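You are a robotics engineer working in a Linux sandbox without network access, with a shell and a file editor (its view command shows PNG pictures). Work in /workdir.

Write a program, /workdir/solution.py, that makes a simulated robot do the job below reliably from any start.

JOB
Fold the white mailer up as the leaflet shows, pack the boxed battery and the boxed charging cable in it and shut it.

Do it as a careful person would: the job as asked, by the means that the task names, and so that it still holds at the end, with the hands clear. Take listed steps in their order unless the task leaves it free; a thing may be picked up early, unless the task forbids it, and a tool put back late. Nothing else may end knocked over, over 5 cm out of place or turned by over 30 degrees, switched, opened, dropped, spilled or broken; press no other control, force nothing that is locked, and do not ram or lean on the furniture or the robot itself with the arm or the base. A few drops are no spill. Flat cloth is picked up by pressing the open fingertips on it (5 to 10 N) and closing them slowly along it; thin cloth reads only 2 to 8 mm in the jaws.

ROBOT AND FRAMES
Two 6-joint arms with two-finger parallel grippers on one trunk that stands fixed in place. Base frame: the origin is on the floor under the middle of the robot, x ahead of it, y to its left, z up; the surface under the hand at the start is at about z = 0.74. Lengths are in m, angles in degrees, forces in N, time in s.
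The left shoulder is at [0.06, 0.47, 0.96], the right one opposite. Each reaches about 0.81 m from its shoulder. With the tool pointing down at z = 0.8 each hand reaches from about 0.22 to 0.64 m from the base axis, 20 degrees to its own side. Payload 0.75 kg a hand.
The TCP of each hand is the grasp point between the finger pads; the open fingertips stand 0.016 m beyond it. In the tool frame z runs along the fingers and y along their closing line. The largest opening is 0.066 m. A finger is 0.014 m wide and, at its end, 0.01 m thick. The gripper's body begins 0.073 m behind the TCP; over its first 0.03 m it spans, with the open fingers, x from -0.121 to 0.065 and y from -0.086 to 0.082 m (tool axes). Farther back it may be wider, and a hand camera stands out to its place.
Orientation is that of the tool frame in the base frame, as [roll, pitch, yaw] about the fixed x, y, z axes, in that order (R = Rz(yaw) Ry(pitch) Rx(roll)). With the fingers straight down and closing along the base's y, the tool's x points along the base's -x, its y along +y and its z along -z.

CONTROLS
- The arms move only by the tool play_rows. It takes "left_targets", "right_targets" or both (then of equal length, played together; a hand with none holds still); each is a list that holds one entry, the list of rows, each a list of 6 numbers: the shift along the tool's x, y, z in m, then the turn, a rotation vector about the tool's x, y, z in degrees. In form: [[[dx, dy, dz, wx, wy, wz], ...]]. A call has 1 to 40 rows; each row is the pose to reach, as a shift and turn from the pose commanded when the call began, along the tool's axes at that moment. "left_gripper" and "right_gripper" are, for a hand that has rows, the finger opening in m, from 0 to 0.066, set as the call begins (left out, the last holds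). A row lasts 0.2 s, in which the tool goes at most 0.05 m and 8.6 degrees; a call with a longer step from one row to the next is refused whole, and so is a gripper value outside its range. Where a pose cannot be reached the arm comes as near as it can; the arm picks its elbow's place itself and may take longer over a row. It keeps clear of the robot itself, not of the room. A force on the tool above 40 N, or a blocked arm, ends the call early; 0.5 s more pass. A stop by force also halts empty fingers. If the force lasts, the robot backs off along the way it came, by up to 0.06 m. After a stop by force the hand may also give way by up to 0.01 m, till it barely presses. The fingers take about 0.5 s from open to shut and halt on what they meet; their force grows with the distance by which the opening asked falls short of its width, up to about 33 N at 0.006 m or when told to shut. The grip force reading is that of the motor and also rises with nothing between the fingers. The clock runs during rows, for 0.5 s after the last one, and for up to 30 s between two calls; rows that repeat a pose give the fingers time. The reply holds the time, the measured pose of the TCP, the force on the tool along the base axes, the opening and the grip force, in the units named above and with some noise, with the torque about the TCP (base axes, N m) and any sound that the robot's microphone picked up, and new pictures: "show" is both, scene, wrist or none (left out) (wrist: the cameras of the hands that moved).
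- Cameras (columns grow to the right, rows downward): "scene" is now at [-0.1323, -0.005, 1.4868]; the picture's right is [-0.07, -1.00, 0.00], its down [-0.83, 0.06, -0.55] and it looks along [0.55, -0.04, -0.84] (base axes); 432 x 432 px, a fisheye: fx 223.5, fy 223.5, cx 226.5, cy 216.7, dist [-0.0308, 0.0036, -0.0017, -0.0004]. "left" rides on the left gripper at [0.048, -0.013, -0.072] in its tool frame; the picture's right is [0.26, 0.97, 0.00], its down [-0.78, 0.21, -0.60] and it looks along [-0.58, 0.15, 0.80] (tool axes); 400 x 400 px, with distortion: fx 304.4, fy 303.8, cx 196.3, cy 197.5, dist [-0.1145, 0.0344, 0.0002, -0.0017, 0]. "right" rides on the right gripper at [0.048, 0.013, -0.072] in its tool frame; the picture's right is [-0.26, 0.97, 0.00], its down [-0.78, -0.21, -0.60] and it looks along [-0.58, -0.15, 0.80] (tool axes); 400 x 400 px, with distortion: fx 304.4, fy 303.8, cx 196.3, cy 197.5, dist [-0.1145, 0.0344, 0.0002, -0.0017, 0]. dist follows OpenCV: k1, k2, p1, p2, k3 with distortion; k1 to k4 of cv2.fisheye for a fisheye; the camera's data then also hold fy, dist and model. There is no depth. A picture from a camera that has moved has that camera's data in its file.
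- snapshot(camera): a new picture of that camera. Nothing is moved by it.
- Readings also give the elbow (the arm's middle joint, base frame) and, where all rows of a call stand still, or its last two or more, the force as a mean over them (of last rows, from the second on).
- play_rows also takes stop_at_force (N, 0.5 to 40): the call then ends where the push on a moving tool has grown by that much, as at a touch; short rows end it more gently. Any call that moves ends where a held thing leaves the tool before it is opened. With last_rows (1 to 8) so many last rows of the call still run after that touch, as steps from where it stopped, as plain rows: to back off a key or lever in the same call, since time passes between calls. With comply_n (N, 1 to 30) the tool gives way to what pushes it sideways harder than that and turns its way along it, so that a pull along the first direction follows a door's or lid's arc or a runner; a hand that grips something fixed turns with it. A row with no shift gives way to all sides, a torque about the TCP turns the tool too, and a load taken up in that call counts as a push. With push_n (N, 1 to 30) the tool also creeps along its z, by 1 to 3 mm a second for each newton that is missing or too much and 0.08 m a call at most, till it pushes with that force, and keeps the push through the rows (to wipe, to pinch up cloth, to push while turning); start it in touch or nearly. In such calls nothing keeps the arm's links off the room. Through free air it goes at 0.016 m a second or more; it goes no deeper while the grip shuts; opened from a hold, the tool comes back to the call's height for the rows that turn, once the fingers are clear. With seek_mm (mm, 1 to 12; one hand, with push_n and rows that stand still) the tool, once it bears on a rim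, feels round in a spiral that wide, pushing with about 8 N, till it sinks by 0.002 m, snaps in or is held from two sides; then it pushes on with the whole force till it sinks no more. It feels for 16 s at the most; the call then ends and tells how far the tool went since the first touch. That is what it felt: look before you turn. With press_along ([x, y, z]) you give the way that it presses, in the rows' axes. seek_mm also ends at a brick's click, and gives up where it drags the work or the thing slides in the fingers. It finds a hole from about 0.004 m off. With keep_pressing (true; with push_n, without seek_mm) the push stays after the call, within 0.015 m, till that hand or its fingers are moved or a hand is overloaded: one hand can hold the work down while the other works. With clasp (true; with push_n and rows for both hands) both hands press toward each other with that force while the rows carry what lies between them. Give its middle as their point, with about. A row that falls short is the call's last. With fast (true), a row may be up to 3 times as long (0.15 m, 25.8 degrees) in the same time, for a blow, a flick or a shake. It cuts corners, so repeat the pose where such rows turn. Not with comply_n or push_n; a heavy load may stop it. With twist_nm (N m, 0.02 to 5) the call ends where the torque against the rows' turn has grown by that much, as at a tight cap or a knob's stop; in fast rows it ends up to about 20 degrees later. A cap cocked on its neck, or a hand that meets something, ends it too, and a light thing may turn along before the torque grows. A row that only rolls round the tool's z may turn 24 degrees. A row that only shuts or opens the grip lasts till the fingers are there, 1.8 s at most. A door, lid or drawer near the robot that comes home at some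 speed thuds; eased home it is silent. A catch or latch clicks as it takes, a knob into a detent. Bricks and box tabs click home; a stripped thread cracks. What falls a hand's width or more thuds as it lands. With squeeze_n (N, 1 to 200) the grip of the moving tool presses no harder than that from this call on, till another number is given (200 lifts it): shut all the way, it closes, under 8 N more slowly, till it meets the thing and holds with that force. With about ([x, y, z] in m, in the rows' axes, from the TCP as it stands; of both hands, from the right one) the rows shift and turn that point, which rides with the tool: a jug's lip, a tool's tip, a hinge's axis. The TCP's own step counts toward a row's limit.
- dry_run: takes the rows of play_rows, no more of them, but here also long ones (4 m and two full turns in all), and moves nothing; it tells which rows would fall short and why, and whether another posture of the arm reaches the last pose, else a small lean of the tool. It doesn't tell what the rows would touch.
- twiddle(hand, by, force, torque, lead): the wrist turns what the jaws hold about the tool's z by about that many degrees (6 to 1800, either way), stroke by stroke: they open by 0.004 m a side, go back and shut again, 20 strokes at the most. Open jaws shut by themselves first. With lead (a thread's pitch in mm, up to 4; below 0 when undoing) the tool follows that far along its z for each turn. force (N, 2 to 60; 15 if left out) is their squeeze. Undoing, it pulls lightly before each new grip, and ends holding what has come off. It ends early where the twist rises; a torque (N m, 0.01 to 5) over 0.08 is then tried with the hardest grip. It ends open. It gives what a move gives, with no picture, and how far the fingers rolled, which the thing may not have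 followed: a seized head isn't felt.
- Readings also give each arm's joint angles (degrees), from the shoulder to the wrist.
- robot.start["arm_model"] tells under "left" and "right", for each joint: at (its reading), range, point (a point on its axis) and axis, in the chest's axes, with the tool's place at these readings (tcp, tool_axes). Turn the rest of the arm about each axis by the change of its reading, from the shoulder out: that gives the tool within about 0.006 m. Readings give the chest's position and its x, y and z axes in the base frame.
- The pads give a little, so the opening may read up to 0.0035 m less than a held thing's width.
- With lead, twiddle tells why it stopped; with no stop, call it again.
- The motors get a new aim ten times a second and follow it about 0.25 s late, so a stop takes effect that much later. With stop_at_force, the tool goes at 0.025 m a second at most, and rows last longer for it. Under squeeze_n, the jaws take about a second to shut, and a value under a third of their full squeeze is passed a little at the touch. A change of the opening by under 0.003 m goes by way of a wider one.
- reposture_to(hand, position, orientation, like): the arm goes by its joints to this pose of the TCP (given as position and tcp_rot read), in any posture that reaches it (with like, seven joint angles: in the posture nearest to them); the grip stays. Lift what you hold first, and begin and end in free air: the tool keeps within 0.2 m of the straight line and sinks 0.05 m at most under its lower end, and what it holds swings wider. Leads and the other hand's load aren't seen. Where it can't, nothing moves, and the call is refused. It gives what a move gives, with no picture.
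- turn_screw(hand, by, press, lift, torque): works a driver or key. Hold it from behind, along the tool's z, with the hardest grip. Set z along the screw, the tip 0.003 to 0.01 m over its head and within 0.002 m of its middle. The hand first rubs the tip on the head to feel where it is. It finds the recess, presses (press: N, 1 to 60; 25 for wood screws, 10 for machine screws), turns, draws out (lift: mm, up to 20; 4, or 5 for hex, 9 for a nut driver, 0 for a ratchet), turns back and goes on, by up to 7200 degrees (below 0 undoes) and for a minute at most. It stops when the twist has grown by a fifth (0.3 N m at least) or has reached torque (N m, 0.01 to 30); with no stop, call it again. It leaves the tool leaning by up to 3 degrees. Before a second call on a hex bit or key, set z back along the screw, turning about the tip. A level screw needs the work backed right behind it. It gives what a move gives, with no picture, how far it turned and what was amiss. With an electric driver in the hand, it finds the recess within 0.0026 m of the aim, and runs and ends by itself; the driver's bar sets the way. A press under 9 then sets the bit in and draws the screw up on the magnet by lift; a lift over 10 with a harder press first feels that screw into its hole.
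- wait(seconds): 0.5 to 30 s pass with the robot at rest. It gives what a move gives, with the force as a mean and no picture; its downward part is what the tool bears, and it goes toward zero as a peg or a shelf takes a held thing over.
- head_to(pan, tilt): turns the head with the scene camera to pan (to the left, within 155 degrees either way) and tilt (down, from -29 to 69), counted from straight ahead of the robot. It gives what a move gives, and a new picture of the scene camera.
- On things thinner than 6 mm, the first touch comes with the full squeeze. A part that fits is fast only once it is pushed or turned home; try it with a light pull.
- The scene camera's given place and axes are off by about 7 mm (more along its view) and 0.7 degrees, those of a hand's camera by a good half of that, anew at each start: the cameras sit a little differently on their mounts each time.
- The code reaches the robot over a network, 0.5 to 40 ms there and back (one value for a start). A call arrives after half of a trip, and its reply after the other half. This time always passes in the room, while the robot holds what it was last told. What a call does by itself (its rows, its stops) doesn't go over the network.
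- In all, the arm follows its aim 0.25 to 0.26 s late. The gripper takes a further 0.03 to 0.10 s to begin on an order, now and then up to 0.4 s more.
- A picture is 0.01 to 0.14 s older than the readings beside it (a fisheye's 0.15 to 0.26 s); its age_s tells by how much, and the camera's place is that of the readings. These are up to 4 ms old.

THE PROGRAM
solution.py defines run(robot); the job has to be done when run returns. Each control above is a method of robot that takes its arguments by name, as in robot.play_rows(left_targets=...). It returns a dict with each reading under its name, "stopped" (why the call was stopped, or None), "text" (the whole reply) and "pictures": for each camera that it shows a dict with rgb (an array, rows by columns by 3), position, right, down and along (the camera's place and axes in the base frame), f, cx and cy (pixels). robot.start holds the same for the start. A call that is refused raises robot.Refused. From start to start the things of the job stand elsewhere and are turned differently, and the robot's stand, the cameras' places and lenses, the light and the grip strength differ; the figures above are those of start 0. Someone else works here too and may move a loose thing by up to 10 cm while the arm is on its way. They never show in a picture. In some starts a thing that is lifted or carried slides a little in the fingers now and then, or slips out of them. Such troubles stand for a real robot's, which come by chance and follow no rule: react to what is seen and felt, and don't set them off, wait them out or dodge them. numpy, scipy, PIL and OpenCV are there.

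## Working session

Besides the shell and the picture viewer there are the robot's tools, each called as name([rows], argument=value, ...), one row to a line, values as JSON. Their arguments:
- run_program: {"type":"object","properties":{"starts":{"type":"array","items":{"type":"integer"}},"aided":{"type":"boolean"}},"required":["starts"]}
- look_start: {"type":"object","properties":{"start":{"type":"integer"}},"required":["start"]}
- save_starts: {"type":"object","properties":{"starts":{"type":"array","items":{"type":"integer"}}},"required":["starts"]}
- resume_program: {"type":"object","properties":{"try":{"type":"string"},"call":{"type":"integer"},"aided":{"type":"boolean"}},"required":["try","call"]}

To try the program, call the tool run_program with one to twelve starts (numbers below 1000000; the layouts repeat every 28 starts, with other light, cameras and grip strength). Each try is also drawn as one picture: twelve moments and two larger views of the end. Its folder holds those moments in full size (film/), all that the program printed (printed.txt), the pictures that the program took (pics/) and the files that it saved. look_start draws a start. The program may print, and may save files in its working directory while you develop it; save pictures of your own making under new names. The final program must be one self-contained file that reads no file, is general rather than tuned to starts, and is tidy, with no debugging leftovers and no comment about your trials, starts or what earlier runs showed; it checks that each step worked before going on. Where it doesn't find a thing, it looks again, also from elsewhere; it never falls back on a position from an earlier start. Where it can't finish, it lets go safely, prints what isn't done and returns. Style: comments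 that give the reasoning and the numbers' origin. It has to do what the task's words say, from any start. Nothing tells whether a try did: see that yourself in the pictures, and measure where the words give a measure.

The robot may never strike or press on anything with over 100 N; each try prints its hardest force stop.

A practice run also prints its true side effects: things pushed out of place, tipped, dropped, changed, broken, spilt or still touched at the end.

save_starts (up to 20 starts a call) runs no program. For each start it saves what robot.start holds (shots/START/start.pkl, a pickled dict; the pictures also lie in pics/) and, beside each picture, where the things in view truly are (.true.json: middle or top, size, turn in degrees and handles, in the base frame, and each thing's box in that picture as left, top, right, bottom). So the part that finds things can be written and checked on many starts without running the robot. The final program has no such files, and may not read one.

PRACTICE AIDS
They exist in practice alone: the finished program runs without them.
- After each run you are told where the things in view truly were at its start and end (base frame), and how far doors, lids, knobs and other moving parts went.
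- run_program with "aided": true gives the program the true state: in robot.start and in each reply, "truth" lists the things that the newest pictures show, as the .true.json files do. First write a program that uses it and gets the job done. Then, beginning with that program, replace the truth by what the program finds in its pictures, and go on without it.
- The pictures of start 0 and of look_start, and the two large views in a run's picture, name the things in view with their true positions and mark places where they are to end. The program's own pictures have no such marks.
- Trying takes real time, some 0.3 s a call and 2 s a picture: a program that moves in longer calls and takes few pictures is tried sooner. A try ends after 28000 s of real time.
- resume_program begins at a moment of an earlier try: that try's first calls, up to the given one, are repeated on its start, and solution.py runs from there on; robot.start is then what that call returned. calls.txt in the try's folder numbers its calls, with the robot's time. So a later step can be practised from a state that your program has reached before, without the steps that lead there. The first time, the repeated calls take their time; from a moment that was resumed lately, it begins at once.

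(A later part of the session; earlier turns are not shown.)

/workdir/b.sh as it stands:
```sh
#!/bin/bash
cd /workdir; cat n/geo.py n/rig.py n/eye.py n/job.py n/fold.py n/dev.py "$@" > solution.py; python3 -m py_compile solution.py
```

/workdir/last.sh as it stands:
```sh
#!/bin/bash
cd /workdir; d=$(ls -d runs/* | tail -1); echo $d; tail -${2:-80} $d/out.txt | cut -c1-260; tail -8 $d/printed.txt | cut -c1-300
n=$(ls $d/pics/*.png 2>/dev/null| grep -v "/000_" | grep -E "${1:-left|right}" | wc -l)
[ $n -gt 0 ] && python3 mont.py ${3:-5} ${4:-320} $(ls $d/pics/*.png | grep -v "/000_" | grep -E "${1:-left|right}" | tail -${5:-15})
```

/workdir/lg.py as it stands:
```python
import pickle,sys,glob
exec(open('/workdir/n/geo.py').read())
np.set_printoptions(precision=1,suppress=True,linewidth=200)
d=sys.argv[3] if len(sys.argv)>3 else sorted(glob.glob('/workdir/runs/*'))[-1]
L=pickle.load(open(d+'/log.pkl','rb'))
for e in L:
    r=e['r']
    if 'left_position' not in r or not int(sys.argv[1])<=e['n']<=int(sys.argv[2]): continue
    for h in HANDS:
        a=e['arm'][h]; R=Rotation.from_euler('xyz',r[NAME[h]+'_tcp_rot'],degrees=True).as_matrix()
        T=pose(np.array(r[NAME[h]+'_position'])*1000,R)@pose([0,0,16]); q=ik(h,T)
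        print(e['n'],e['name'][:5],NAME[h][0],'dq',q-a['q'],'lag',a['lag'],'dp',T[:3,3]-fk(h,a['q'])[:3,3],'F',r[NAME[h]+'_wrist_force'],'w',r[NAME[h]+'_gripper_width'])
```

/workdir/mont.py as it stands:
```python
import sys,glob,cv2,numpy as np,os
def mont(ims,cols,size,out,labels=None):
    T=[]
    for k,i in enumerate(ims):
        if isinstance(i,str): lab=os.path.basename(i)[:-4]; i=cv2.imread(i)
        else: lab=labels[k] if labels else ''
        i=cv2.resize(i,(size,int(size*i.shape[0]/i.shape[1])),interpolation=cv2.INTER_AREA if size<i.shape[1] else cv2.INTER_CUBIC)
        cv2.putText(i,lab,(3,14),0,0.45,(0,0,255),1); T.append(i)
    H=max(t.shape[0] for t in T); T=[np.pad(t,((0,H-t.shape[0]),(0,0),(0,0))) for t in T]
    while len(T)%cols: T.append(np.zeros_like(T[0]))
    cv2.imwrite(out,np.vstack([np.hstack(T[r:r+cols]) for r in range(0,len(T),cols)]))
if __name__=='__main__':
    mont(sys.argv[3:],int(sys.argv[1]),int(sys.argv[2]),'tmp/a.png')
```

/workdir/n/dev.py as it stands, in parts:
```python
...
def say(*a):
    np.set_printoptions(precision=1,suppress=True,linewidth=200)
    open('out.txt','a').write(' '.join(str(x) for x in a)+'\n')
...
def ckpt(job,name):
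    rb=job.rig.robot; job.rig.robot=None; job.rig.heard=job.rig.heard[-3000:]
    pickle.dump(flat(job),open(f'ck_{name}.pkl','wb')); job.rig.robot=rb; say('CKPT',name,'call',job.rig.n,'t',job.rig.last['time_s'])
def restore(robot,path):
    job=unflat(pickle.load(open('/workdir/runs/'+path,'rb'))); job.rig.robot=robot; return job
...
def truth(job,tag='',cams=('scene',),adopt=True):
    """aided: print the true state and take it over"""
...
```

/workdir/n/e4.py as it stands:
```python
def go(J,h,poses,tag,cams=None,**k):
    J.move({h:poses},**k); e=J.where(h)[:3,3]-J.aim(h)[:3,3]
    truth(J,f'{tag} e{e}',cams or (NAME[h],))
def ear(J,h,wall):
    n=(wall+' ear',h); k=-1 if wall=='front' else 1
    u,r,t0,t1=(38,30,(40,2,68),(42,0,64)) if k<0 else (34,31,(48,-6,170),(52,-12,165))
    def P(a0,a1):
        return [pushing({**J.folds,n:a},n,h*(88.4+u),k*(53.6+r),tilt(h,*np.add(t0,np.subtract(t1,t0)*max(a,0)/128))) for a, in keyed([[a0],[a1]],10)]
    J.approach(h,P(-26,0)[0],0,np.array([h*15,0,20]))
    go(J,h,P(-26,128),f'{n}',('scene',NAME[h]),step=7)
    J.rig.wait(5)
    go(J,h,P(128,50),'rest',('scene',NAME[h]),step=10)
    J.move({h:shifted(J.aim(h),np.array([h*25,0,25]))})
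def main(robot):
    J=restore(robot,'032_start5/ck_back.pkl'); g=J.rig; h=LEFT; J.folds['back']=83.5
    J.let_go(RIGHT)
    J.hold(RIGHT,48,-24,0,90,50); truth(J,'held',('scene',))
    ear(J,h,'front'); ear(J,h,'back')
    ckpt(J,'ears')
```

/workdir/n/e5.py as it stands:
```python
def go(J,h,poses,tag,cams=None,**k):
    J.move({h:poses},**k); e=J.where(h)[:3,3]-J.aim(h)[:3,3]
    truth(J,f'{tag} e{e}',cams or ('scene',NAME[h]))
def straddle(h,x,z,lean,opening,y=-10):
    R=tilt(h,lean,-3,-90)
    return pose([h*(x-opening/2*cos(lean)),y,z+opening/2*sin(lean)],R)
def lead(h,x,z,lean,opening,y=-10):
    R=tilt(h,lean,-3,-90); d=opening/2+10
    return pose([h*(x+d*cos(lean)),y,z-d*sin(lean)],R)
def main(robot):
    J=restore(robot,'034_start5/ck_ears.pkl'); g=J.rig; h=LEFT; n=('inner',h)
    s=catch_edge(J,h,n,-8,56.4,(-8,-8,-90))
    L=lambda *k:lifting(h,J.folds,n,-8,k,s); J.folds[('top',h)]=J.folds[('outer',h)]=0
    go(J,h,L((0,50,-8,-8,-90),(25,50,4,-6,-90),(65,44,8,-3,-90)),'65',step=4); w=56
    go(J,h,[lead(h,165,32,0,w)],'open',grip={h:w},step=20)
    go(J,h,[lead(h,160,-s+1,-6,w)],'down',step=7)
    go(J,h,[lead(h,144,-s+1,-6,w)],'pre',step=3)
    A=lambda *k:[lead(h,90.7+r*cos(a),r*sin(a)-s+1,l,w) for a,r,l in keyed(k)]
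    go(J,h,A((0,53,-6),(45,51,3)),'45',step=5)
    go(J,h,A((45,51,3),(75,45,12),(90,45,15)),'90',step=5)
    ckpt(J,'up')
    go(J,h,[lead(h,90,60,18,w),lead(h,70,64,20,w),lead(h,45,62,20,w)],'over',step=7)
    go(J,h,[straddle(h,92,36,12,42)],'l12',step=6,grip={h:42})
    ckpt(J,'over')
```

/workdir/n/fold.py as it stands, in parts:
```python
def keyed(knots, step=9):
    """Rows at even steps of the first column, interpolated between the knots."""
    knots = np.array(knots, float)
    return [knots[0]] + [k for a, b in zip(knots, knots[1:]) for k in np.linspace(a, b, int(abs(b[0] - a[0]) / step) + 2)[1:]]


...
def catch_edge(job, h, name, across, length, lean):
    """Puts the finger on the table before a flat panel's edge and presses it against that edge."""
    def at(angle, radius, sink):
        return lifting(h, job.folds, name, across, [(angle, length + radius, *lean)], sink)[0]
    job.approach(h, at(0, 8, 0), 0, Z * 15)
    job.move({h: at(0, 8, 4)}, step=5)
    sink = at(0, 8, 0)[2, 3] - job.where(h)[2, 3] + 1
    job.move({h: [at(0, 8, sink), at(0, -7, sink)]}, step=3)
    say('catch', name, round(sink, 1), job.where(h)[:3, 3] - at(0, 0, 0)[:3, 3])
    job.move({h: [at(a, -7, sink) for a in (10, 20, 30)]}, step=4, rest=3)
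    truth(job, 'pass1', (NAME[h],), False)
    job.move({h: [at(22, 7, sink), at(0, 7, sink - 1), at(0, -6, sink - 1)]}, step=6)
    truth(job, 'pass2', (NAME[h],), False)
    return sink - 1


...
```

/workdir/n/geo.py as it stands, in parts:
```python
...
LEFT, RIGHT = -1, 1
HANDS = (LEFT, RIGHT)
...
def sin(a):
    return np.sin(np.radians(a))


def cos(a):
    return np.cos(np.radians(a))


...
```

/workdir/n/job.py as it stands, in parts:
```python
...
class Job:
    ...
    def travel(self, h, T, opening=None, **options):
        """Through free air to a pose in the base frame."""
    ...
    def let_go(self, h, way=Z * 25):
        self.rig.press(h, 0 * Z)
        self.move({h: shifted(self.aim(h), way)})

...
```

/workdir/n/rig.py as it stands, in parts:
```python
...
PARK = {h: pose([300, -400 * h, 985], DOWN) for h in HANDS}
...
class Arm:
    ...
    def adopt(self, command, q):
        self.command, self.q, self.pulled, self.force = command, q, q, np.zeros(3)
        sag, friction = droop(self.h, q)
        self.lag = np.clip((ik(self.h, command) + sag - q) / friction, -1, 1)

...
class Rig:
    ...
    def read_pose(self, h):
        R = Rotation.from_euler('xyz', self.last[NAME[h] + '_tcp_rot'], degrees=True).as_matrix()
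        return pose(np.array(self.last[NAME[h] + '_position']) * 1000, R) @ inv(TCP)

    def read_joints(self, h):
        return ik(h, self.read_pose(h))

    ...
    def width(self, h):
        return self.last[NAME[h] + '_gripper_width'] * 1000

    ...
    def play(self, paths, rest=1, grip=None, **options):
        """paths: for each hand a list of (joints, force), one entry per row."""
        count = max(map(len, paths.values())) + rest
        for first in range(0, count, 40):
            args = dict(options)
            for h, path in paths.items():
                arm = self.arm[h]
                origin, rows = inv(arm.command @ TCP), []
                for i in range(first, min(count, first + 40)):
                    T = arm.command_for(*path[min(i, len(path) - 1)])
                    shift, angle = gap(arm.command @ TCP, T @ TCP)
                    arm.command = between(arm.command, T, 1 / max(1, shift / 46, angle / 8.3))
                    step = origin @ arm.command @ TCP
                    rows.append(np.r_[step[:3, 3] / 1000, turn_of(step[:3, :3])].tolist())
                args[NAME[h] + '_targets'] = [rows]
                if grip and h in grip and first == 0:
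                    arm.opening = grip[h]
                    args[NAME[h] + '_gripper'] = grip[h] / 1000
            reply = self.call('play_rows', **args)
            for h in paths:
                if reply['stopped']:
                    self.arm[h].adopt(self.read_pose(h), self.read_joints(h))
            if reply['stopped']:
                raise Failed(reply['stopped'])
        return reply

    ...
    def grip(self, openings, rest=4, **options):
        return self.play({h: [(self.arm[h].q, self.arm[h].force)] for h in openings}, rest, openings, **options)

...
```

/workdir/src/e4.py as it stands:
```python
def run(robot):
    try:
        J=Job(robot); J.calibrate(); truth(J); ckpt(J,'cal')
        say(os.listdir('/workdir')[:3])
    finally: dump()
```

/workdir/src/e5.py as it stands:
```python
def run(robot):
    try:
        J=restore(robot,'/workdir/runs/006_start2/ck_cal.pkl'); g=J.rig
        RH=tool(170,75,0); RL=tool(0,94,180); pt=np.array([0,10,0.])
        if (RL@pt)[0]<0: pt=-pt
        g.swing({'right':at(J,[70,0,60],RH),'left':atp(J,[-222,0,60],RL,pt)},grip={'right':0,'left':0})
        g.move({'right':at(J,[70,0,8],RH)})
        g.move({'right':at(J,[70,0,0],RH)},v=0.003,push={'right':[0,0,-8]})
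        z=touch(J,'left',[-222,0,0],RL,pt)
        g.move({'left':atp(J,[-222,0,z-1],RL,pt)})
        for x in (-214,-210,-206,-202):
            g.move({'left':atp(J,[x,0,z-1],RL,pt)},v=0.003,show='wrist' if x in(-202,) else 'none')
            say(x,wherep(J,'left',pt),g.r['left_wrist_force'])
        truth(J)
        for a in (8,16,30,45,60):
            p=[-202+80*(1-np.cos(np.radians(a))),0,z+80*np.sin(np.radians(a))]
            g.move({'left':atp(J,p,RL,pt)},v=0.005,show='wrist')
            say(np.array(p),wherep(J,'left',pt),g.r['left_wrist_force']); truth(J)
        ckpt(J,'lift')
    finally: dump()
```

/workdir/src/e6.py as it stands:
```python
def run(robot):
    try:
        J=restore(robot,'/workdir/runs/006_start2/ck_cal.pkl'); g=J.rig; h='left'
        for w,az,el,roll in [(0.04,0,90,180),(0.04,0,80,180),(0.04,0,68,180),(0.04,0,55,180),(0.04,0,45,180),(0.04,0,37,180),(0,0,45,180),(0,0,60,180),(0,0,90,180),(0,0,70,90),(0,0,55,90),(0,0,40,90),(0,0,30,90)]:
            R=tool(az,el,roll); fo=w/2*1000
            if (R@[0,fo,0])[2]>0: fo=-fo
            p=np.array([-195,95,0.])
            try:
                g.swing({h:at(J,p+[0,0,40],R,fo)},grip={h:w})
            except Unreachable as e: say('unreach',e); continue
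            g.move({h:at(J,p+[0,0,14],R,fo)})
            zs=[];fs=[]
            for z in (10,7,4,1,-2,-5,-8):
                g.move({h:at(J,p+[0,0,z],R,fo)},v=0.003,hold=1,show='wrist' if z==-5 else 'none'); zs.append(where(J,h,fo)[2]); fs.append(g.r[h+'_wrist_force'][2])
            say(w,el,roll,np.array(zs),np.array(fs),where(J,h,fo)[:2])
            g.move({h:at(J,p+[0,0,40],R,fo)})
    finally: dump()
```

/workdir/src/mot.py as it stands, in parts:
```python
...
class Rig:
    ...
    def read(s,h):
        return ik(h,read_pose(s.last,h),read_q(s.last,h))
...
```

resume_program(try="runs/034_start5", call=124, aided=true)

```text
start 5: the program ran to its end; ended at 313 s after 31 calls; force stops 0; side effects: spares box is still touched; spares box left front ear is still touched; picture: runs/037_start5/film.png
truly, at the start (base frame, m): white mailer middle [0.304, -0.008, 0.741], turned -81.0 degrees; boxed battery middle [0.323, -0.343, 0.748], turned 127.0 degrees; white mailer inside top [0.308, -0.008, 0.742], turned -81.0 degrees; boxed charging cable middle [0.296, 0.302, 0.749], turned 161.0 degrees; white mailer right outer wall middle [0.321, -0.127, 0.741], turned to -0.0 degrees (shut 90.0, open 0.0); white mailer right wall top middle [0.326, -0.158, 0.741], turned to 0.0 degrees (shut 90.0, open 0.0); white mailer right inner wall middle [0.331, -0.188, 0.741], turned to 0.0 degrees (shut 90.0, open 0.0); white mailer right back ear middle [0.4, -0.107, 0.741], turned to 0.0 degrees (shut 90.0, open 0.0); white mailer right front ear middle [0.24, -0.131, 0.741], turned to -0.0 degrees (shut 90.0, open 0.0); white mailer back wall middle [0.385, 0.004, 0.741], turned to -0.0 degrees (shut 90.0, open 0.0); white mailer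 front wall middle [0.222, -0.02, 0.741], turned to 0.0 degrees (shut 90.0, open 0.0); white mailer right lid wing middle [0.483, -0.087, 0.741], turned to 0.0 degrees (shut 90.0, open 0.0); white mailer left back ear middle [0.367, 0.114, 0.741], turned to 0.0 degrees (shut 90.0, open 0.0); white mailer left outer wall middle [0.286, 0.111, 0.741], turned to -0.0 degrees (shut 90.0, open 0.0); white mailer left wall top middle [0.281, 0.141, 0.741], turned to 0.0 degrees (shut 90.0, open 0.0); white mailer left inner wall middle [0.277, 0.172, 0.741], turned to 0.0 degrees (shut 90.0, open 0.0)
truly, at the end (base frame, m): white mailer middle [0.339, 0.004, 0.741], turned -87.0 degrees; boxed battery middle [0.323, -0.343, 0.748], turned 127.0 degrees; white mailer inside top [0.343, 0.004, 0.742], turned -87.0 degrees; boxed charging cable middle [0.296, 0.302, 0.749], turned 161.0 degrees; white mailer left front ear middle [0.301, 0.094, 0.771], turned to 80.6 degrees (shut 90.0, open 0.0); white mailer left back ear middle [0.367, 0.1, 0.77], turned to 75.1 degrees (shut 90.0, open 0.0); white mailer front wall middle [0.283, 0.001, 0.769], turned to 83.5 degrees (shut 90.0, open 0.0); white mailer right front ear middle [0.285, -0.111, 0.768], turned to -8.4 degrees (shut 90.0, open 0.0); white mailer left outer wall middle [0.333, 0.124, 0.741], turned to 0.0 degrees (shut 90.0, open 0.0); white mailer right outer wall middle [0.346, -0.116, 0.741], turned to 0.1 degrees (shut 90.0, open 0.0); white mailer left wall top middle [0.331, 0.155, 0.741], turned to 0.0 degrees (shut 90.0, open 0.0); white mailer back wall middle [0.395, 0.007, 0.77], turned to 85.5 degrees (shut 90.0, open 0.0); white mailer left inner wall middle [0.33, 0.185, 0.747], turned to 11.6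 degrees (shut 90.0, open 0.0); white mailer lid middle [0.401, 0.007, 0.851], turned to 0.0 degrees (shut 90.0, open 0.0); white mailer right inner wall middle [0.349, -0.178, 0.741], turned to -0.6 degrees (shut 90.0, open 0.0); white mailer tuck flap middle [0.407, 0.008, 0.929], turned to -0.0 degrees (shut 90.0, open 0.0)
truly, parts that move: white mailer right outer wall turns from 90 (shut) to 0 (open) degrees: -0 at the start, -0 to 0.1 on the way, 0.1 at the end; white mailer right wall top turns from 90 (shut) to 0 (open) degrees: 0 at the start, 0 to 0 on the way, 0 at the end; white mailer right inner wall turns from 90 (shut) to 0 (open) degrees: 0 at the start, -0.6 to 0 on the way, -0.6 at the end; white mailer right back ear turns from 90 (shut) to 0 (open) degrees: 0 at the start, 0 to 0 on the way, 0 at the end; white mailer right front ear turns from 90 (shut) to 0 (open) degrees: -0 at the start, -8.5 to -0 on the way, -8.4 at the end; white mailer back wall turns from 90 (shut) to 0 (open) degrees: -0 at the start, -0 to 85.6 on the way, 85.5 at the end; white mailer front wall turns from 90 (shut) to 0 (open) degrees: 0 at the start, 0 to 86.1 on the way, 83.5 at the end; white mailer right lid wing turns from 90 (shut) to 0 (open) degrees: 0 at the start, 0 to 0 on the way, 0 at the end
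```

```bash
cd /workdir; ./last.sh "left" 80 4 400 8
```

```text
runs/037_start5
catch ('inner', -1) 2.6 [ 1.6  0.4 -1.3]
  T 129 pass1 place [337.4   2.3 -86.8] err [ 1.  -0.5 -0.4] tilt 0 front=86 back=86 Lt=12 Li=12 Rfe=-8
  T 131 pass2 place [337.4   2.3 -86.8] err [ 1.  -0.5 -0.4] tilt 0 front=86 back=86 Rfe=-8
  T 134 65 e[-1.   0.   0.2] place [337.6   1.7 -86.8] err [ 0.8  0.1 -0.4] tilt 0 front=86 back=86 Lfe=74 Lbe=75 Li=13 Rfe=-8
  T 137 open e[-0.2 -0.6  0.8] place [337.6   1.7 -86.8] err [-0.  0. -0.] tilt 0 front=86 back=86 Lfe=74 Lbe=75 Li=13 Rfe=-8
  T 140 down e[-0.7  0.2  1.4] place [337.6   1.7 -86.8] err [-0.  0. -0.] tilt 0 front=86 back=86 Lfe=74 Lt=-3 Li=6 Rfe=-8
  T 143 pre e[-2.5  1.3  1.5] place [337.6   1.6 -86.9] err [0.  0.1 0.1] tilt 0 front=86 back=86 Lfe=74 Li=10 Rfe=-8
  T 146 45 e[-0.6 -0.   0.3] place [337.5   1.6 -86.9] err [ 0.1  0.  -0. ] tilt 0 front=86 back=86 Lfe=74 Lbe=75 Li=12 Rfe=-8
  T 149 90 e[-0.9 -0.3  0.1] place [337.4   1.6 -86.9] err [0.1 0.  0. ] tilt 0 front=85 back=86 Lfe=86 Lbe=75 Li=12 Rfe=-8
CKPT up call 149 t 308.6
  T 152 over e[-0.3 -0.2  0.1] place [337.4   1.6 -86.9] err [0. 0. 0.] tilt 0 front=84 back=86 Lfe=74 Lbe=75 Li=12 Rfe=-8
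  T 155 l12 e[-3.   1.6  2.8] place [337.6   1.4 -87.1] err [-0.3  0.2  0.2] tilt 0 front=84 back=86 Lfe=81 Lbe=75 Li=12 Rfe=-8
CKPT over call 155 t 312.6
```

```bash
cd /workdir; sed -i 's/for a in (10, 20, 30)\]}, step=4, rest=3)/for a in (11, 22, 33, 44)]}, step=6, rest=3)/; s/\[at(22, 7, sink), at(0, 7, sink - 1)/[at(36, 8, sink), at(18, 9, sink), at(0, 7, sink - 1)/' n/fold.py; ./b.sh n/e5.py
```

```text
(no output)
```

resume_program(try="runs/034_start5", call=124, aided=true)

```text
start 5: the program ran to its end; ended at 301 s after 14 calls; force stops 1, the hardest at 40 N; side effects: spares box left inner is still touched; picture: runs/038_start5/film.png
truly, at the start (base frame, m): white mailer middle [0.304, -0.008, 0.741], turned -81.0 degrees; boxed battery middle [0.323, -0.343, 0.748], turned 127.0 degrees; white mailer inside top [0.308, -0.008, 0.742], turned -81.0 degrees; boxed charging cable middle [0.296, 0.302, 0.749], turned 161.0 degrees; white mailer right outer wall middle [0.321, -0.127, 0.741], turned to -0.0 degrees (shut 90.0, open 0.0); white mailer right wall top middle [0.326, -0.158, 0.741], turned to 0.0 degrees (shut 90.0, open 0.0); white mailer right inner wall middle [0.331, -0.188, 0.741], turned to 0.0 degrees (shut 90.0, open 0.0); white mailer right back ear middle [0.4, -0.107, 0.741], turned to 0.0 degrees (shut 90.0, open 0.0); white mailer right front ear middle [0.24, -0.131, 0.741], turned to -0.0 degrees (shut 90.0, open 0.0); white mailer back wall middle [0.385, 0.004, 0.741], turned to -0.0 degrees (shut 90.0, open 0.0); white mailer front wall middle [0.222, -0.02, 0.741], turned to 0.0 degrees (shut 90.0, open 0.0); white mailer right lid wing middle [0.483, -0.087, 0.741], turned to 0.0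 degrees (shut 90.0, open 0.0); white mailer left back ear middle [0.367, 0.114, 0.741], turned to 0.0 degrees (shut 90.0, open 0.0); white mailer left outer wall middle [0.286, 0.111, 0.741], turned to -0.0 degrees (shut 90.0, open 0.0); white mailer left wall top middle [0.281, 0.141, 0.741], turned to 0.0 degrees (shut 90.0, open 0.0); white mailer left inner wall middle [0.277, 0.172, 0.741], turned to 0.0 degrees (shut 90.0, open 0.0)
truly, at the end (base frame, m): white mailer middle [0.339, 0.005, 0.741], turned -87.0 degrees; boxed battery middle [0.323, -0.343, 0.748], turned 127.0 degrees; white mailer inside top [0.343, 0.005, 0.742], turned -87.0 degrees; boxed charging cable middle [0.296, 0.302, 0.749], turned 161.0 degrees; white mailer left inner wall middle [0.33, 0.155, 0.769], turned to 97.2 degrees (shut 90.0, open 0.0); white mailer front wall middle [0.284, 0.001, 0.77], turned to 86.1 degrees (shut 90.0, open 0.0); white mailer right front ear middle [0.287, -0.11, 0.768], turned to -8.5 degrees (shut 90.0, open 0.0); white mailer right outer wall middle [0.346, -0.115, 0.741], turned to 0.0 degrees (shut 90.0, open 0.0); white mailer left outer wall middle [0.332, 0.124, 0.741], turned to -0.1 degrees (shut 90.0, open 0.0); white mailer left front ear middle [0.301, 0.098, 0.77], turned to 73.6 degrees (shut 90.0, open 0.0); white mailer back wall middle [0.395, 0.008, 0.77], turned to 85.6 degrees (shut 90.0, open 0.0); white mailer left lid wing middle [0.395, 0.112, 0.852], turned to 0.1 degrees (shut 90.0, open 0.0); white mailer right inner wall middle [0.349, -0.177, 0.741], turned to -0.6 degrees (shut 90.0, open 0.0); white mailer lid middle [0.401, 0.008, 0.851], turned to 0.1 degrees (shut 90.0, open 0.0); white mailer tuck flap middle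 [0.407, 0.008, 0.929], turned to -0.0 degrees (shut 90.0, open 0.0); folded blue t-shirt middle [0.411, 0.538, 0.749], turned -91.0 degrees
truly, parts that move: white mailer right outer wall turns from 90 (shut) to 0 (open) degrees: -0 at the start, -0 to -0 on the way, 0 at the end; white mailer right wall top turns from 90 (shut) to 0 (open) degrees: 0 at the start, 0 to 0 on the way, 0 at the end; white mailer right inner wall turns from 90 (shut) to 0 (open) degrees: 0 at the start, -0.6 to 0 on the way, -0.6 at the end; white mailer right back ear turns from 90 (shut) to 0 (open) degrees: 0 at the start, 0 to 0 on the way, 0 at the end; white mailer right front ear turns from 90 (shut) to 0 (open) degrees: -0 at the start, -8.5 to -0 on the way, -8.5 at the end; white mailer back wall turns from 90 (shut) to 0 (open) degrees: -0 at the start, -0 to 85.6 on the way, 85.6 at the end; white mailer front wall turns from 90 (shut) to 0 (open) degrees: 0 at the start, 0 to 86.1 on the way, 86.1 at the end; white mailer right lid wing turns from 90 (shut) to 0 (open) degrees: 0 at the start, 0 to 0 on the way, 0 at the end
```

```bash
cd /workdir; ./last.sh "left" 80 4 400 8
```

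```text
runs/038_start5
catch ('inner', -1) 2.6 [ 1.3  0.9 -1.4]
  T 129 pass1 place [337.4   2.4 -86.9] err [ 1.  -0.6 -0.4] tilt 0 front=86 back=86 Lfe=74 Lt=14 Li=24 Rfe=-8
  T 131 pass2 place [337.4   2.3 -86.8] err [ 1.  -0.5 -0.4] tilt 0 front=86 back=86 Li=7 Rfe=-8
  T 134 65 e[-1.7  1.1  0.7] place [337.4   2.2 -86.9] err [ 1.  -0.4 -0.4] tilt 0 front=86 back=86 Lfe=74 Lbe=75 Lt=12 Li=53 Rfe=-8
  T 137 open e[-0.6  0.4  1.7] place [337.4   2.2 -86.9] err [ 0.  0. -0.] tilt 0 front=86 back=86 Lfe=74 Lbe=75 Lt=7 Li=71 Rfe=-8
call 138 ['stopped in row 6 (left hand): the force on the tool passed its limit at 40 N (the readings are from after the stop); the commanded pose is now the measured one']
 757, in run
    try: main(robot)
         ~~~~^^^^^^^
  File "solution.py", line 775, in main
    go(J,h,[lead(h,160,-s+1,-6,w)],'down',step=7)
    ~~^^^^^^^^^^^^^^^^^^^^^^^^^^^^^^^^^^^^^^^^^^^
  File "solution.py", line 761, in go
    J.move({h:poses},**k); e=J.where(h)[:3,3]-J.aim(h)[:3,3]
    ~~~~~~^^^^^^^^^^^^^^^
  File "solution.py", line 598, in move
    return self.rig.move({h: self.world(T) for h, T in targets.items()}, **options)
           ~~~~~~~~~~~~~^^^^^^^^^^^^^^^^^^^^^^^^^^^^^^^^^^^^^^^^^^^^^^^^^^^^^^^^^^^
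  File "solution.py", line 368, in move
    return self.play(paths, **options)
           ~~~~~~~~~^^^^^^^^^^^^^^^^^^
  File "solution.py", line 352, in play
    raise Failed(reply['stopped'])
<run_path>.Failed: stopped in row 6 (left hand): the force on the tool passed its limit at 40 N (the readings are from after the stop); the commanded pose is now the measured one
```

```bash
cd /workdir; python3 lg.py 135 138 | cut -c1-200; python3 - <<'EOF'
import pickle
exec(open('n/geo.py').read())
L=pickle.load(open('/workdir/runs/038_start5/log.pkl','rb'))
for e in L[-4:]: print(e['n'],e['r']['time_s'],e['r'].get('left_position'),e['r'].get('left_tcp_rot'),e['r'].get('right_position'))
print(L[-1]['r']['text'])
EOF
```

```text
135 play_ l dq [-0.  -0.3  0.1 -0.3  0.2  0.4] lag [ 1.  1. -1. -1.  1.  1.] dp [0.4 0.6 1.7] F [-8.4, 9.9, 3.6] w 0.0558
135 play_ r dq [ 0.   0.1  0.5  0.1 -0.2  0.2] lag [1.  1.  1.  1.  0.4 1. ] dp [-1.8 -2.4 -3.1] F [2.8, 2.7, 23.9] w 0.0491
138 play_ l dq [ 0.3 -3.3 -0.3  0.6  0.7 -0.8] lag [ 1.  1. -1. -1.  1.  1.] dp [  4.9 -10.7  22.6] F [-0.6, 0.2, 4.2] w 0.0549
138 play_ r dq [-0.   0.1  0.4  0.  -0.1  0.3] lag [1.  1.  1.  1.  0.4 1. ] dp [-1.6 -2.6 -2.7] F [-4.0, -6.2, 2.8] w 0.0489
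135 298.6 [0.3166, 0.2089, 0.7915] [-178.8, -2.9, 3.0] [0.3121, -0.0383, 0.7568]Traceback (most recent call last):
  File "<stdin>", line 4, in <module>
KeyError: 'time_s'
```

View /workdir/runs/038_start5/film.png

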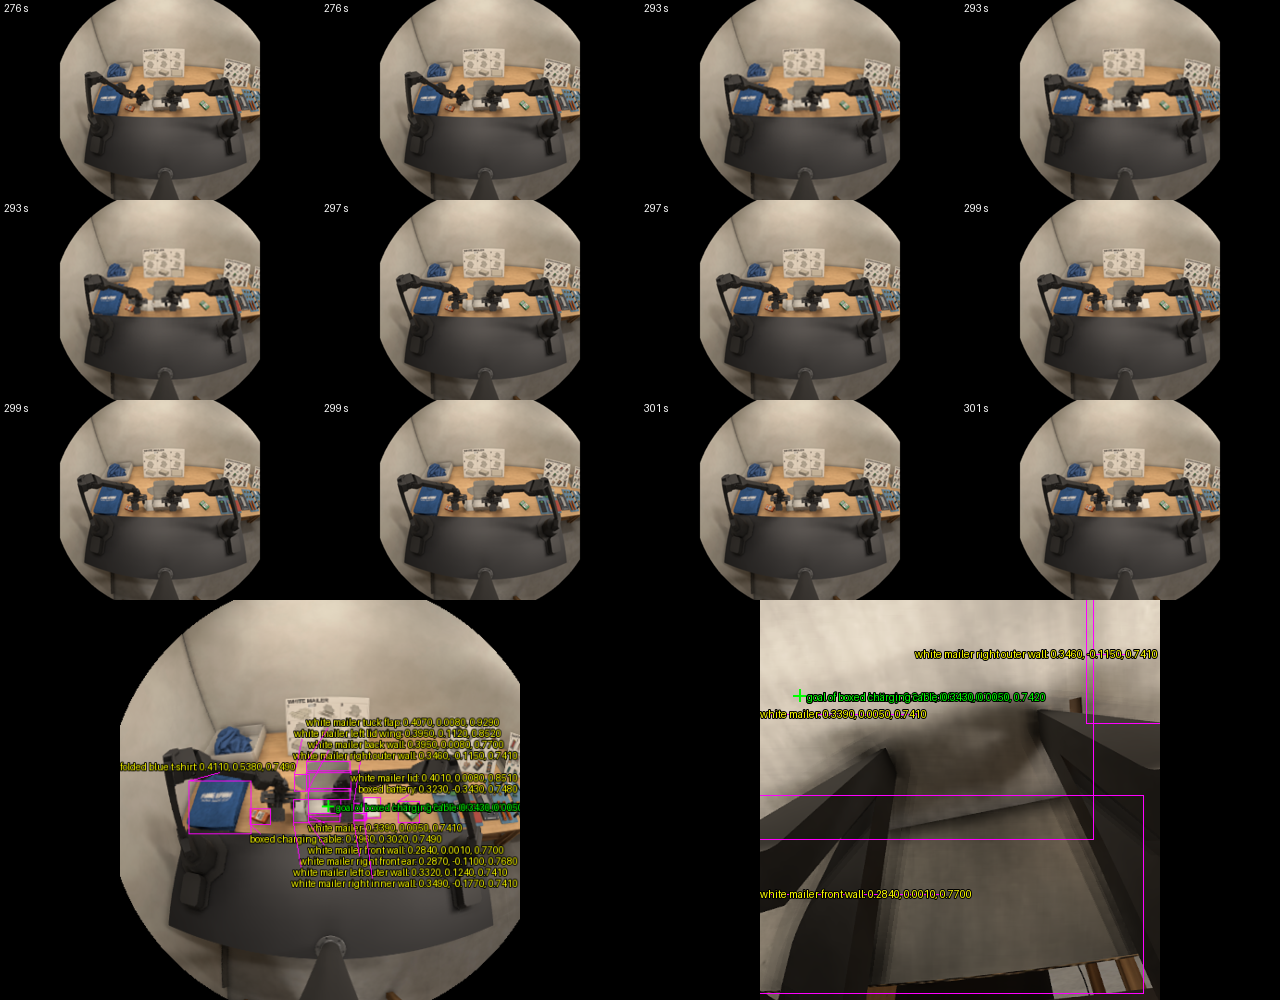

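```bash
cd /workdir
python3 - <<'EOF'
s=open('n/e5.py').read()
s=s[:s.index("    go(J,h,L((0,50")]+'''    go(J,h,L((0,50,-8,-8,-90),(25,50,4,-6,-90),(62,45,8,-3,-90)),'62',step=5); w=56
    A=lambda w,*k:[lead(h,90.7+r*cos(a),r*sin(a),l,w) for a,r,l in keyed(k)]
    go(J,h,A(0,(25,91,9),(60,89,13))[1:],'60',step=7)
    go(J,h,A(w,(75,88,15),(112,88,17)),'112',step=12,grip={h:w})
    ckpt(J,'up')
    go(J,h,[straddle(h,106,58,17,w),straddle(h,100,36,14,w)],'over',step=6)
    go(J,h,[straddle(h,92,32,10,40)],'l10',step=6,grip={h:40})
    ckpt(J,'over')
    J.let_go(RIGHT,Z*30); J.travel(RIGHT,PARK[RIGHT]); truth(J,'free')
    go(J,h,[straddle(h,92,24,0,26)],'26',step=6,grip={h:26})
    go(J,h,[straddle(h,92,18,0,14)],'14',step=6,grip={h:14})
    g.grip({h:0},squeeze_n=200,rest=8); truth(J,'shut'); say(g.width(h))
    g.grip({h:26}); truth(J,'open'); go(J,h,[straddle(h,102,90,0,26)],'out')
    ckpt(J,'side')
'''
open('n/e5.py','w').write(s)
s=open('n/rig.py').read()
s=s.replace("""            for h in paths:
                if reply['stopped']:
                    self.arm[h].adopt(self.read_pose(h), self.read_joints(h))
            if reply['stopped']:
""","""            if reply['stopped']:
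                for h in HANDS:
                    self.arm[h].adopt(self.read_pose(h), self.read_joints(h))
""")
open('n/rig.py','w').write(s)
EOF
./b.sh n/e5.py
```

```text
(no output)
```

resume_program(try="runs/034_start5", call=124, aided=true)

```text
start 5: the program ran to its end; ended at 331 s after 41 calls; force stops 0; side effects: spares box front is still touched; spares box left side is still touched; spares box left inner is still touched; picture: runs/039_start5/film.png
truly, at the start (base frame, m): white mailer middle [0.304, -0.008, 0.741], turned -81.0 degrees; boxed battery middle [0.323, -0.343, 0.748], turned 127.0 degrees; white mailer inside top [0.308, -0.008, 0.742], turned -81.0 degrees; boxed charging cable middle [0.296, 0.302, 0.749], turned 161.0 degrees; white mailer right outer wall middle [0.321, -0.127, 0.741], turned to -0.0 degrees (shut 90.0, open 0.0); white mailer right wall top middle [0.326, -0.158, 0.741], turned to 0.0 degrees (shut 90.0, open 0.0); white mailer right inner wall middle [0.331, -0.188, 0.741], turned to 0.0 degrees (shut 90.0, open 0.0); white mailer right back ear middle [0.4, -0.107, 0.741], turned to 0.0 degrees (shut 90.0, open 0.0); white mailer right front ear middle [0.24, -0.131, 0.741], turned to -0.0 degrees (shut 90.0, open 0.0); white mailer back wall middle [0.385, 0.004, 0.741], turned to -0.0 degrees (shut 90.0, open 0.0); white mailer front wall middle [0.222, -0.02, 0.741], turned to 0.0 degrees (shut 90.0, open 0.0); white mailer right lid wing middle [0.483, -0.087, 0.741], turned to 0.0 degrees (shut 90.0, open 0.0); white mailer left back ear middle [0.367, 0.114, 0.741], turned to 0.0 degrees (shut 90.0, open 0.0); white mailer left outer wall middle [0.286, 0.111, 0.741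], turned to -0.0 degrees (shut 90.0, open 0.0); white mailer left wall top middle [0.281, 0.141, 0.741], turned to 0.0 degrees (shut 90.0, open 0.0); white mailer left inner wall middle [0.277, 0.172, 0.741], turned to 0.0 degrees (shut 90.0, open 0.0)
truly, at the end (base frame, m): white mailer middle [0.314, 0.018, 0.793], turned -88.0 degrees; boxed battery middle [0.323, -0.343, 0.748], turned 127.0 degrees; white mailer inside top [0.317, 0.018, 0.791], turned -88.0 degrees; boxed charging cable middle [0.296, 0.302, 0.749], turned 161.0 degrees; white mailer left front ear middle [0.303, 0.1, 0.849], turned to 89.3 degrees (shut 90.0, open 0.0); white mailer left inner wall middle [0.335, 0.089, 0.83], turned to 114.2 degrees (shut 90.0, open 0.0); white mailer left outer wall middle [0.329, 0.107, 0.825], turned to 89.2 degrees (shut 90.0, open 0.0); white mailer left wall top middle [0.349, 0.104, 0.849], turned to 35.7 degrees (shut 90.0, open 0.0); white mailer front wall middle [0.288, 0.01, 0.852], turned to 80.3 degrees (shut 90.0, open 0.0); white mailer back wall middle [0.377, 0.022, 0.777], turned to 80.2 degrees (shut 90.0, open 0.0); white mailer lid middle [0.439, 0.019, 0.829], turned to -0.1 degrees (shut 90.0, open 0.0); white mailer right front ear middle [0.289, -0.101, 0.84], turned to -8.4 degrees (shut 90.0, open 0.0); white mailer tuck flap middle [0.499, 0.016, 0.879], turned to -0.0 degrees (shut 90.0, open 0.0); white mailer right back ear middle [0.382, -0.088, 0.761], turned to -7.5 degrees (shut 90.0, open 0.0); white mailer right lid wing middle [0.445, -0.084, 0.819], turned to 0.2 degrees (shut 90.0, open 0.0); white mailer right inner wall middle [0.323, -0.163, 0.774], turned to 0.0 degrees (shut 90.0, open 0.0)
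truly, parts that move: white mailer right outer wall turns from 90 (shut) to 0 (open) degrees: -0 at the start, -0 to 1.2 on the way, 1.2 at the end; white mailer right wall top turns from 90 (shut) to 0 (open) degrees: 0 at the start, 0 to 0 on the way, 0 at the end; white mailer right inner wall turns from 90 (shut) to 0 (open) degrees: 0 at the start, -0.6 to 0 on the way, 0 at the end; white mailer right back ear turns from 90 (shut) to 0 (open) degrees: 0 at the start, -9.8 to 0 on the way, -7.5 at the end; white mailer right front ear turns from 90 (shut) to 0 (open) degrees: -0 at the start, -8.5 to -0 on the way, -8.4 at the end; white mailer back wall turns from 90 (shut) to 0 (open) degrees: -0 at the start, -0 to 85.6 on the way, 80.2 at the end; white mailer front wall turns from 90 (shut) to 0 (open) degrees: 0 at the start, 0 to 86.1 on the way, 80.3 at the end; white mailer right lid wing turns from 90 (shut) to 0 (open) degrees: 0 at the start, 0 to 0.2 on the way, 0.2 at the end
```

```bash
cd /workdir; ./last.sh "left" 80 4 400 8
```

```text
runs/039_start5
catch ('inner', -1) 2.5 [ 1.6  0.4 -1.3]
  T 129 pass1 place [337.4   2.4 -86.9] err [ 1.  -0.6 -0.4] tilt 0 front=86 back=86 Lfe=74 Lt=14 Li=23 Rfe=-8
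  T 131 pass2 place [337.6   2.2 -86.9] err [ 0.8 -0.4 -0.4] tilt 0 front=86 back=86 Li=7 Rfe=-8
  T 134 62 e[-1.6  1.1  2.1] place [337.6   2.2 -86.9] err [ 0.8 -0.4 -0.4] tilt 0 front=86 back=86 Lfe=74 Lbe=75 Lt=13 Li=50 Rfe=-8
  T 137 60 e[-1.   0.4  1.4] place [337.4   2.1 -86.9] err [0.1 0.  0. ] tilt 0 front=83 back=84 Lfe=74 Lbe=76 Lo=31 Lt=13 Li=55 Rfe=-8
  T 140 112 e[ 0.2 -0.1  1.4] place [337.4   2.1 -86.9] err [0. 0. 0.] tilt 0 front=78 back=78 Lfe=87 Lbe=87 Lo=81 Lt=12 Li=61 Rfe=-8
CKPT up call 140 t 301.6
  T 143 over e[-1.5  0.1  1.2] place [337.4   2.1 -86.9] err [ 0. -0.  0.] tilt 0 front=78 back=78 Lfe=90 Lo=90 Lt=12 Li=96 Rfe=-8
  T 146 l10 e[-2.   5.2  9.1] place [338.2   1.2 -87.3] err [-0.9  0.9  0.3] tilt 0 front=78 back=78 Lfe=88 Lo=85 Lt=9 Li=107 Rfe=-8
CKPT over call 146 t 305.2
call 147 ['right hand out of reach, approached as far as the arm can: row 1 (row 1: the arm would meet the other arm; short by 0.015 m and 2.0 degrees)']
RESYNC 1 6.983590541538799 5.164030080690825
  T 152 free place [334.5  -3.3 -88.2] err [3.7 4.5 0.9] tilt 0 front=78 back=79 Lfe=89 Lo=87 Lt=8 Li=115 Rfe=-8 Rbe=-10
  T 155 26 e[0.5 0.7 3.5] place [333.8  -2.8 -88.3] err [ 0.7 -0.5  0.1] tilt 0 front=79 back=79 Lfe=90 Lo=90 Lt=17 Li=131 Rfe=-8 Rbe=-10
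  T 158 14 e[3.1 1.3 4.9] place [334.1  -3.8 -88. ] err [-0.3  1.  -0.3] tilt 0 front=79 back=79 Lfe=90 Lo=90 Lt=37 Li=128 Rfe=-8 Rbe=-10
  T 160 shut place [334.9  -7.  -87.7] err [-0.8  3.3 -0.3] tilt 0 front=80 back=80 Lfe=90 Lo=90 Lt=52 Li=127 Rfe=-8 Rbe=-10
5.1000000000000005
  T 162 open place [334.    2.3 -88.2] err [ 1.  -9.4  0.6] tilt 0 front=80 back=80 Lfe=89 Lo=89 Lt=36 Li=116 Rfe=-8 Rbe=-10
  T 165 out e[ 0.7 -0.3  0.8] place [327.4  14.7 -87.8] err [  6.5 -12.4  -0.5] tilt 40 front=80 back=80 Lfe=89 Lo=89 Lt=36 Li=114 Rfe=-8 Rbe=-8 Ro=1
CKPT side call 165 t 330.5
```

```bash
cd /workdir; python3 - <<'EOF'
s=open('n/e5.py').read()
s=s[:s.index("def main")]+'''def centre(h,x,z,lean,y=-10): return straddle(h,x,z,lean,0,y)
def main(robot):
    J=restore(robot,'039_start5/ck_up.pkl'); g=J.rig; h=LEFT
    J.let_go(RIGHT,np.array([10,0,30])); J.travel(RIGHT,PARK[RIGHT]); truth(J,'free',('scene','left'))
    go(J,h,[centre(h,84,68,17),centre(h,82,54,17)],'a',step=6)
    ckpt(J,'a')
    go(J,h,[centre(h,83,54,17)],'b',grip={h:16},rest=3)
    go(J,h,[centre(h,84,46,10)],'c1',step=4)
    go(J,h,[centre(h,84,38,4)],'c2',step=4)
    go(J,h,[centre(h,87,22,0)],'d',step=4,grip={h:9})
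    g.grip({h:0},squeeze_n=12,rest=8); truth(J,'shut',('scene','left')); say(g.width(h))
    go(J,h,[centre(h,88,16,0)],'e',step=3)
    go(J,h,[centre(h,88,10,0)],'e',step=3)
    g.grip({h:26}); truth(J,'open',('scene','left'))
    ckpt(J,'side')
'''
open('n/e6.py','w').write(s)
EOF
./b.sh n/e6.py
```

```text
(no output)
```

resume_program(try="runs/039_start5", call=140, aided=true)

```text
start 5: the program ran to its end; ended at 334 s after 32 calls; force stops 0; side effects: spares box left side is still touched; spares box left inner is still touched; picture: runs/040_start5/film.png
truly, at the start (base frame, m): white mailer middle [0.304, -0.008, 0.741], turned -81.0 degrees; boxed battery middle [0.323, -0.343, 0.748], turned 127.0 degrees; white mailer inside top [0.308, -0.008, 0.742], turned -81.0 degrees; boxed charging cable middle [0.296, 0.302, 0.749], turned 161.0 degrees; white mailer right outer wall middle [0.321, -0.127, 0.741], turned to -0.0 degrees (shut 90.0, open 0.0); white mailer right wall top middle [0.326, -0.158, 0.741], turned to 0.0 degrees (shut 90.0, open 0.0); white mailer right inner wall middle [0.331, -0.188, 0.741], turned to 0.0 degrees (shut 90.0, open 0.0); white mailer right back ear middle [0.4, -0.107, 0.741], turned to 0.0 degrees (shut 90.0, open 0.0); white mailer right front ear middle [0.24, -0.131, 0.741], turned to -0.0 degrees (shut 90.0, open 0.0); white mailer back wall middle [0.385, 0.004, 0.741], turned to -0.0 degrees (shut 90.0, open 0.0); white mailer front wall middle [0.222, -0.02, 0.741], turned to 0.0 degrees (shut 90.0, open 0.0); white mailer right lid wing middle [0.483, -0.087, 0.741], turned to 0.0 degrees (shut 90.0, open 0.0); white mailer left back ear middle [0.367, 0.114, 0.741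], turned to 0.0 degrees (shut 90.0, open 0.0); white mailer left outer wall middle [0.286, 0.111, 0.741], turned to -0.0 degrees (shut 90.0, open 0.0); white mailer left wall top middle [0.281, 0.141, 0.741], turned to 0.0 degrees (shut 90.0, open 0.0); white mailer left inner wall middle [0.277, 0.172, 0.741], turned to 0.0 degrees (shut 90.0, open 0.0)
truly, at the end (base frame, m): white mailer middle [0.345, 0.005, 0.741], turned -87.0 degrees; boxed battery middle [0.323, -0.343, 0.748], turned 127.0 degrees; white mailer inside top [0.349, 0.005, 0.742], turned -87.0 degrees; boxed charging cable middle [0.296, 0.302, 0.749], turned 161.0 degrees; white mailer left inner wall middle [0.341, 0.08, 0.778], turned to 116.8 degrees (shut 90.0, open 0.0); white mailer left outer wall middle [0.34, 0.096, 0.77], turned to 89.5 degrees (shut 90.0, open 0.0); white mailer left wall top middle [0.34, 0.094, 0.801], turned to 36.5 degrees (shut 90.0, open 0.0); white mailer front wall middle [0.287, 0.002, 0.769], turned to 81.4 degrees (shut 90.0, open 0.0); white mailer back wall middle [0.404, 0.008, 0.77], turned to 80.1 degrees (shut 90.0, open 0.0); white mailer lid middle [0.417, 0.009, 0.85], turned to -0.0 degrees (shut 90.0, open 0.0); white mailer tuck flap middle [0.431, 0.009, 0.927], turned to -0.0 degrees (shut 90.0, open 0.0); white mailer right front ear middle [0.29, -0.11, 0.768], turned to -8.4 degrees (shut 90.0, open 0.0); white mailer right outer wall middle [0.351, -0.115, 0.741], turned to 0.1 degrees (shut 90.0, open 0.0); white mailer right back ear middle [0.413, -0.103, 0.767], turned to -9.8 degrees (shut 90.0, open 0.0); white mailer right lid wing middle [0.423, -0.095, 0.851], turned to 0.2 degrees (shut 90.0, open 0.0); white mailer right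 inner wall middle [0.355, -0.177, 0.741], turned to -0.5 degrees (shut 90.0, open 0.0)
truly, parts that move: white mailer right outer wall turns from 90 (shut) to 0 (open) degrees: -0 at the start, -0 to 0.5 on the way, 0.1 at the end; white mailer right wall top turns from 90 (shut) to 0 (open) degrees: 0 at the start, 0 to 0 on the way, 0 at the end; white mailer right inner wall turns from 90 (shut) to 0 (open) degrees: 0 at the start, -0.6 to 0 on the way, -0.5 at the end; white mailer right back ear turns from 90 (shut) to 0 (open) degrees: 0 at the start, -9.8 to 0 on the way, -9.8 at the end; white mailer right front ear turns from 90 (shut) to 0 (open) degrees: -0 at the start, -8.5 to -0 on the way, -8.4 at the end; white mailer back wall turns from 90 (shut) to 0 (open) degrees: -0 at the start, -0 to 85.6 on the way, 80.1 at the end; white mailer front wall turns from 90 (shut) to 0 (open) degrees: 0 at the start, 0 to 86.1 on the way, 81.4 at the end; white mailer right lid wing turns from 90 (shut) to 0 (open) degrees: 0 at the start, 0 to 0.2 on the way, 0.2 at the end
```

```bash
cd /workdir; ./last.sh "left" 80 5 320 10
```

```text
runs/040_start5
  T 145 free place [338.2   1.5 -87. ] err [-0.8  0.6  0. ] tilt 0 front=78 back=78 Lfe=87 Lo=82 Lt=10 Li=61 Rfe=-8 Rbe=-10
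  T 148 a e[ 1.  -0.5  1.5] place [338.2   1.5 -87. ] err [ 0. -0.  0.] tilt 0 front=78 back=78 Lfe=89 Lo=88 Lt=12 Li=80 Rfe=-8 Rbe=-10
CKPT a call 148 t 314.2
  T 151 b e[ 0.7 -1.1 -0.4] place [337.6   1.6 -86.8] err [ 0.6 -0.1 -0.1] tilt 0 front=78 back=78 Lfe=87 Lo=80 Lt=11 Li=96 Rfe=-8 Rbe=-10
  T 154 c1 e[4.4 0.6 6.8] place [338.2   0.7 -86.9] err [-0.6  0.9  0. ] tilt 0 front=78 back=78 Lfe=99 Lo=86 Lt=-3 Li=113 Rfe=-8 Rbe=-10
  T 157 c2 e[ 8.8  0.1 13.9] place [338.2   0.7 -86.9] err [-0.  0. -0.] tilt 0 front=80 back=78 Lfe=112 Lo=92 Lt=-3 Li=113 Rfe=-8 Rbe=-10
  T 160 d e[13.3  0.3 29.1] place [338.1   0.7 -86.9] err [ 0.1 -0.  -0. ] tilt 0 front=82 back=78 Lfe=116 Lo=94 Lt=4 Li=108 Rfe=-8 Rbe=-10
  T 163 shut place [339.4  -0.5 -86.8] err [-1.3  1.2 -0. ] tilt 0 front=81 back=78 Lfe=100 Lo=92 Lt=6 Li=119 Rfe=-8 Rbe=-10
23.2
  T 166 e e[5.7 2.1 9.3] place [341.6  -2.2 -86.8] err [-2.2  1.7 -0. ] tilt 0 front=81 back=79 Lfe=90 Lo=90 Lt=40 Li=128 Rfe=-8 Rbe=-10
  T 169 e e[ 6.2  3.1 10.3] place [345.   -6.9 -86.1] err [-3.4  4.7 -0.8] tilt 0 front=81 back=80 Lfe=90 Lo=90 Lt=51 Li=127 Rfe=-8 Rbe=-10
  T 172 open place [343.4   2.2 -86.9] err [ 1.6 -9.   0.9] tilt 0 front=81 back=80 Lfe=89 Lo=90 Lt=36 Li=117 Rfe=-8 Rbe=-10
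CKPT side call 172 t 333.7
```

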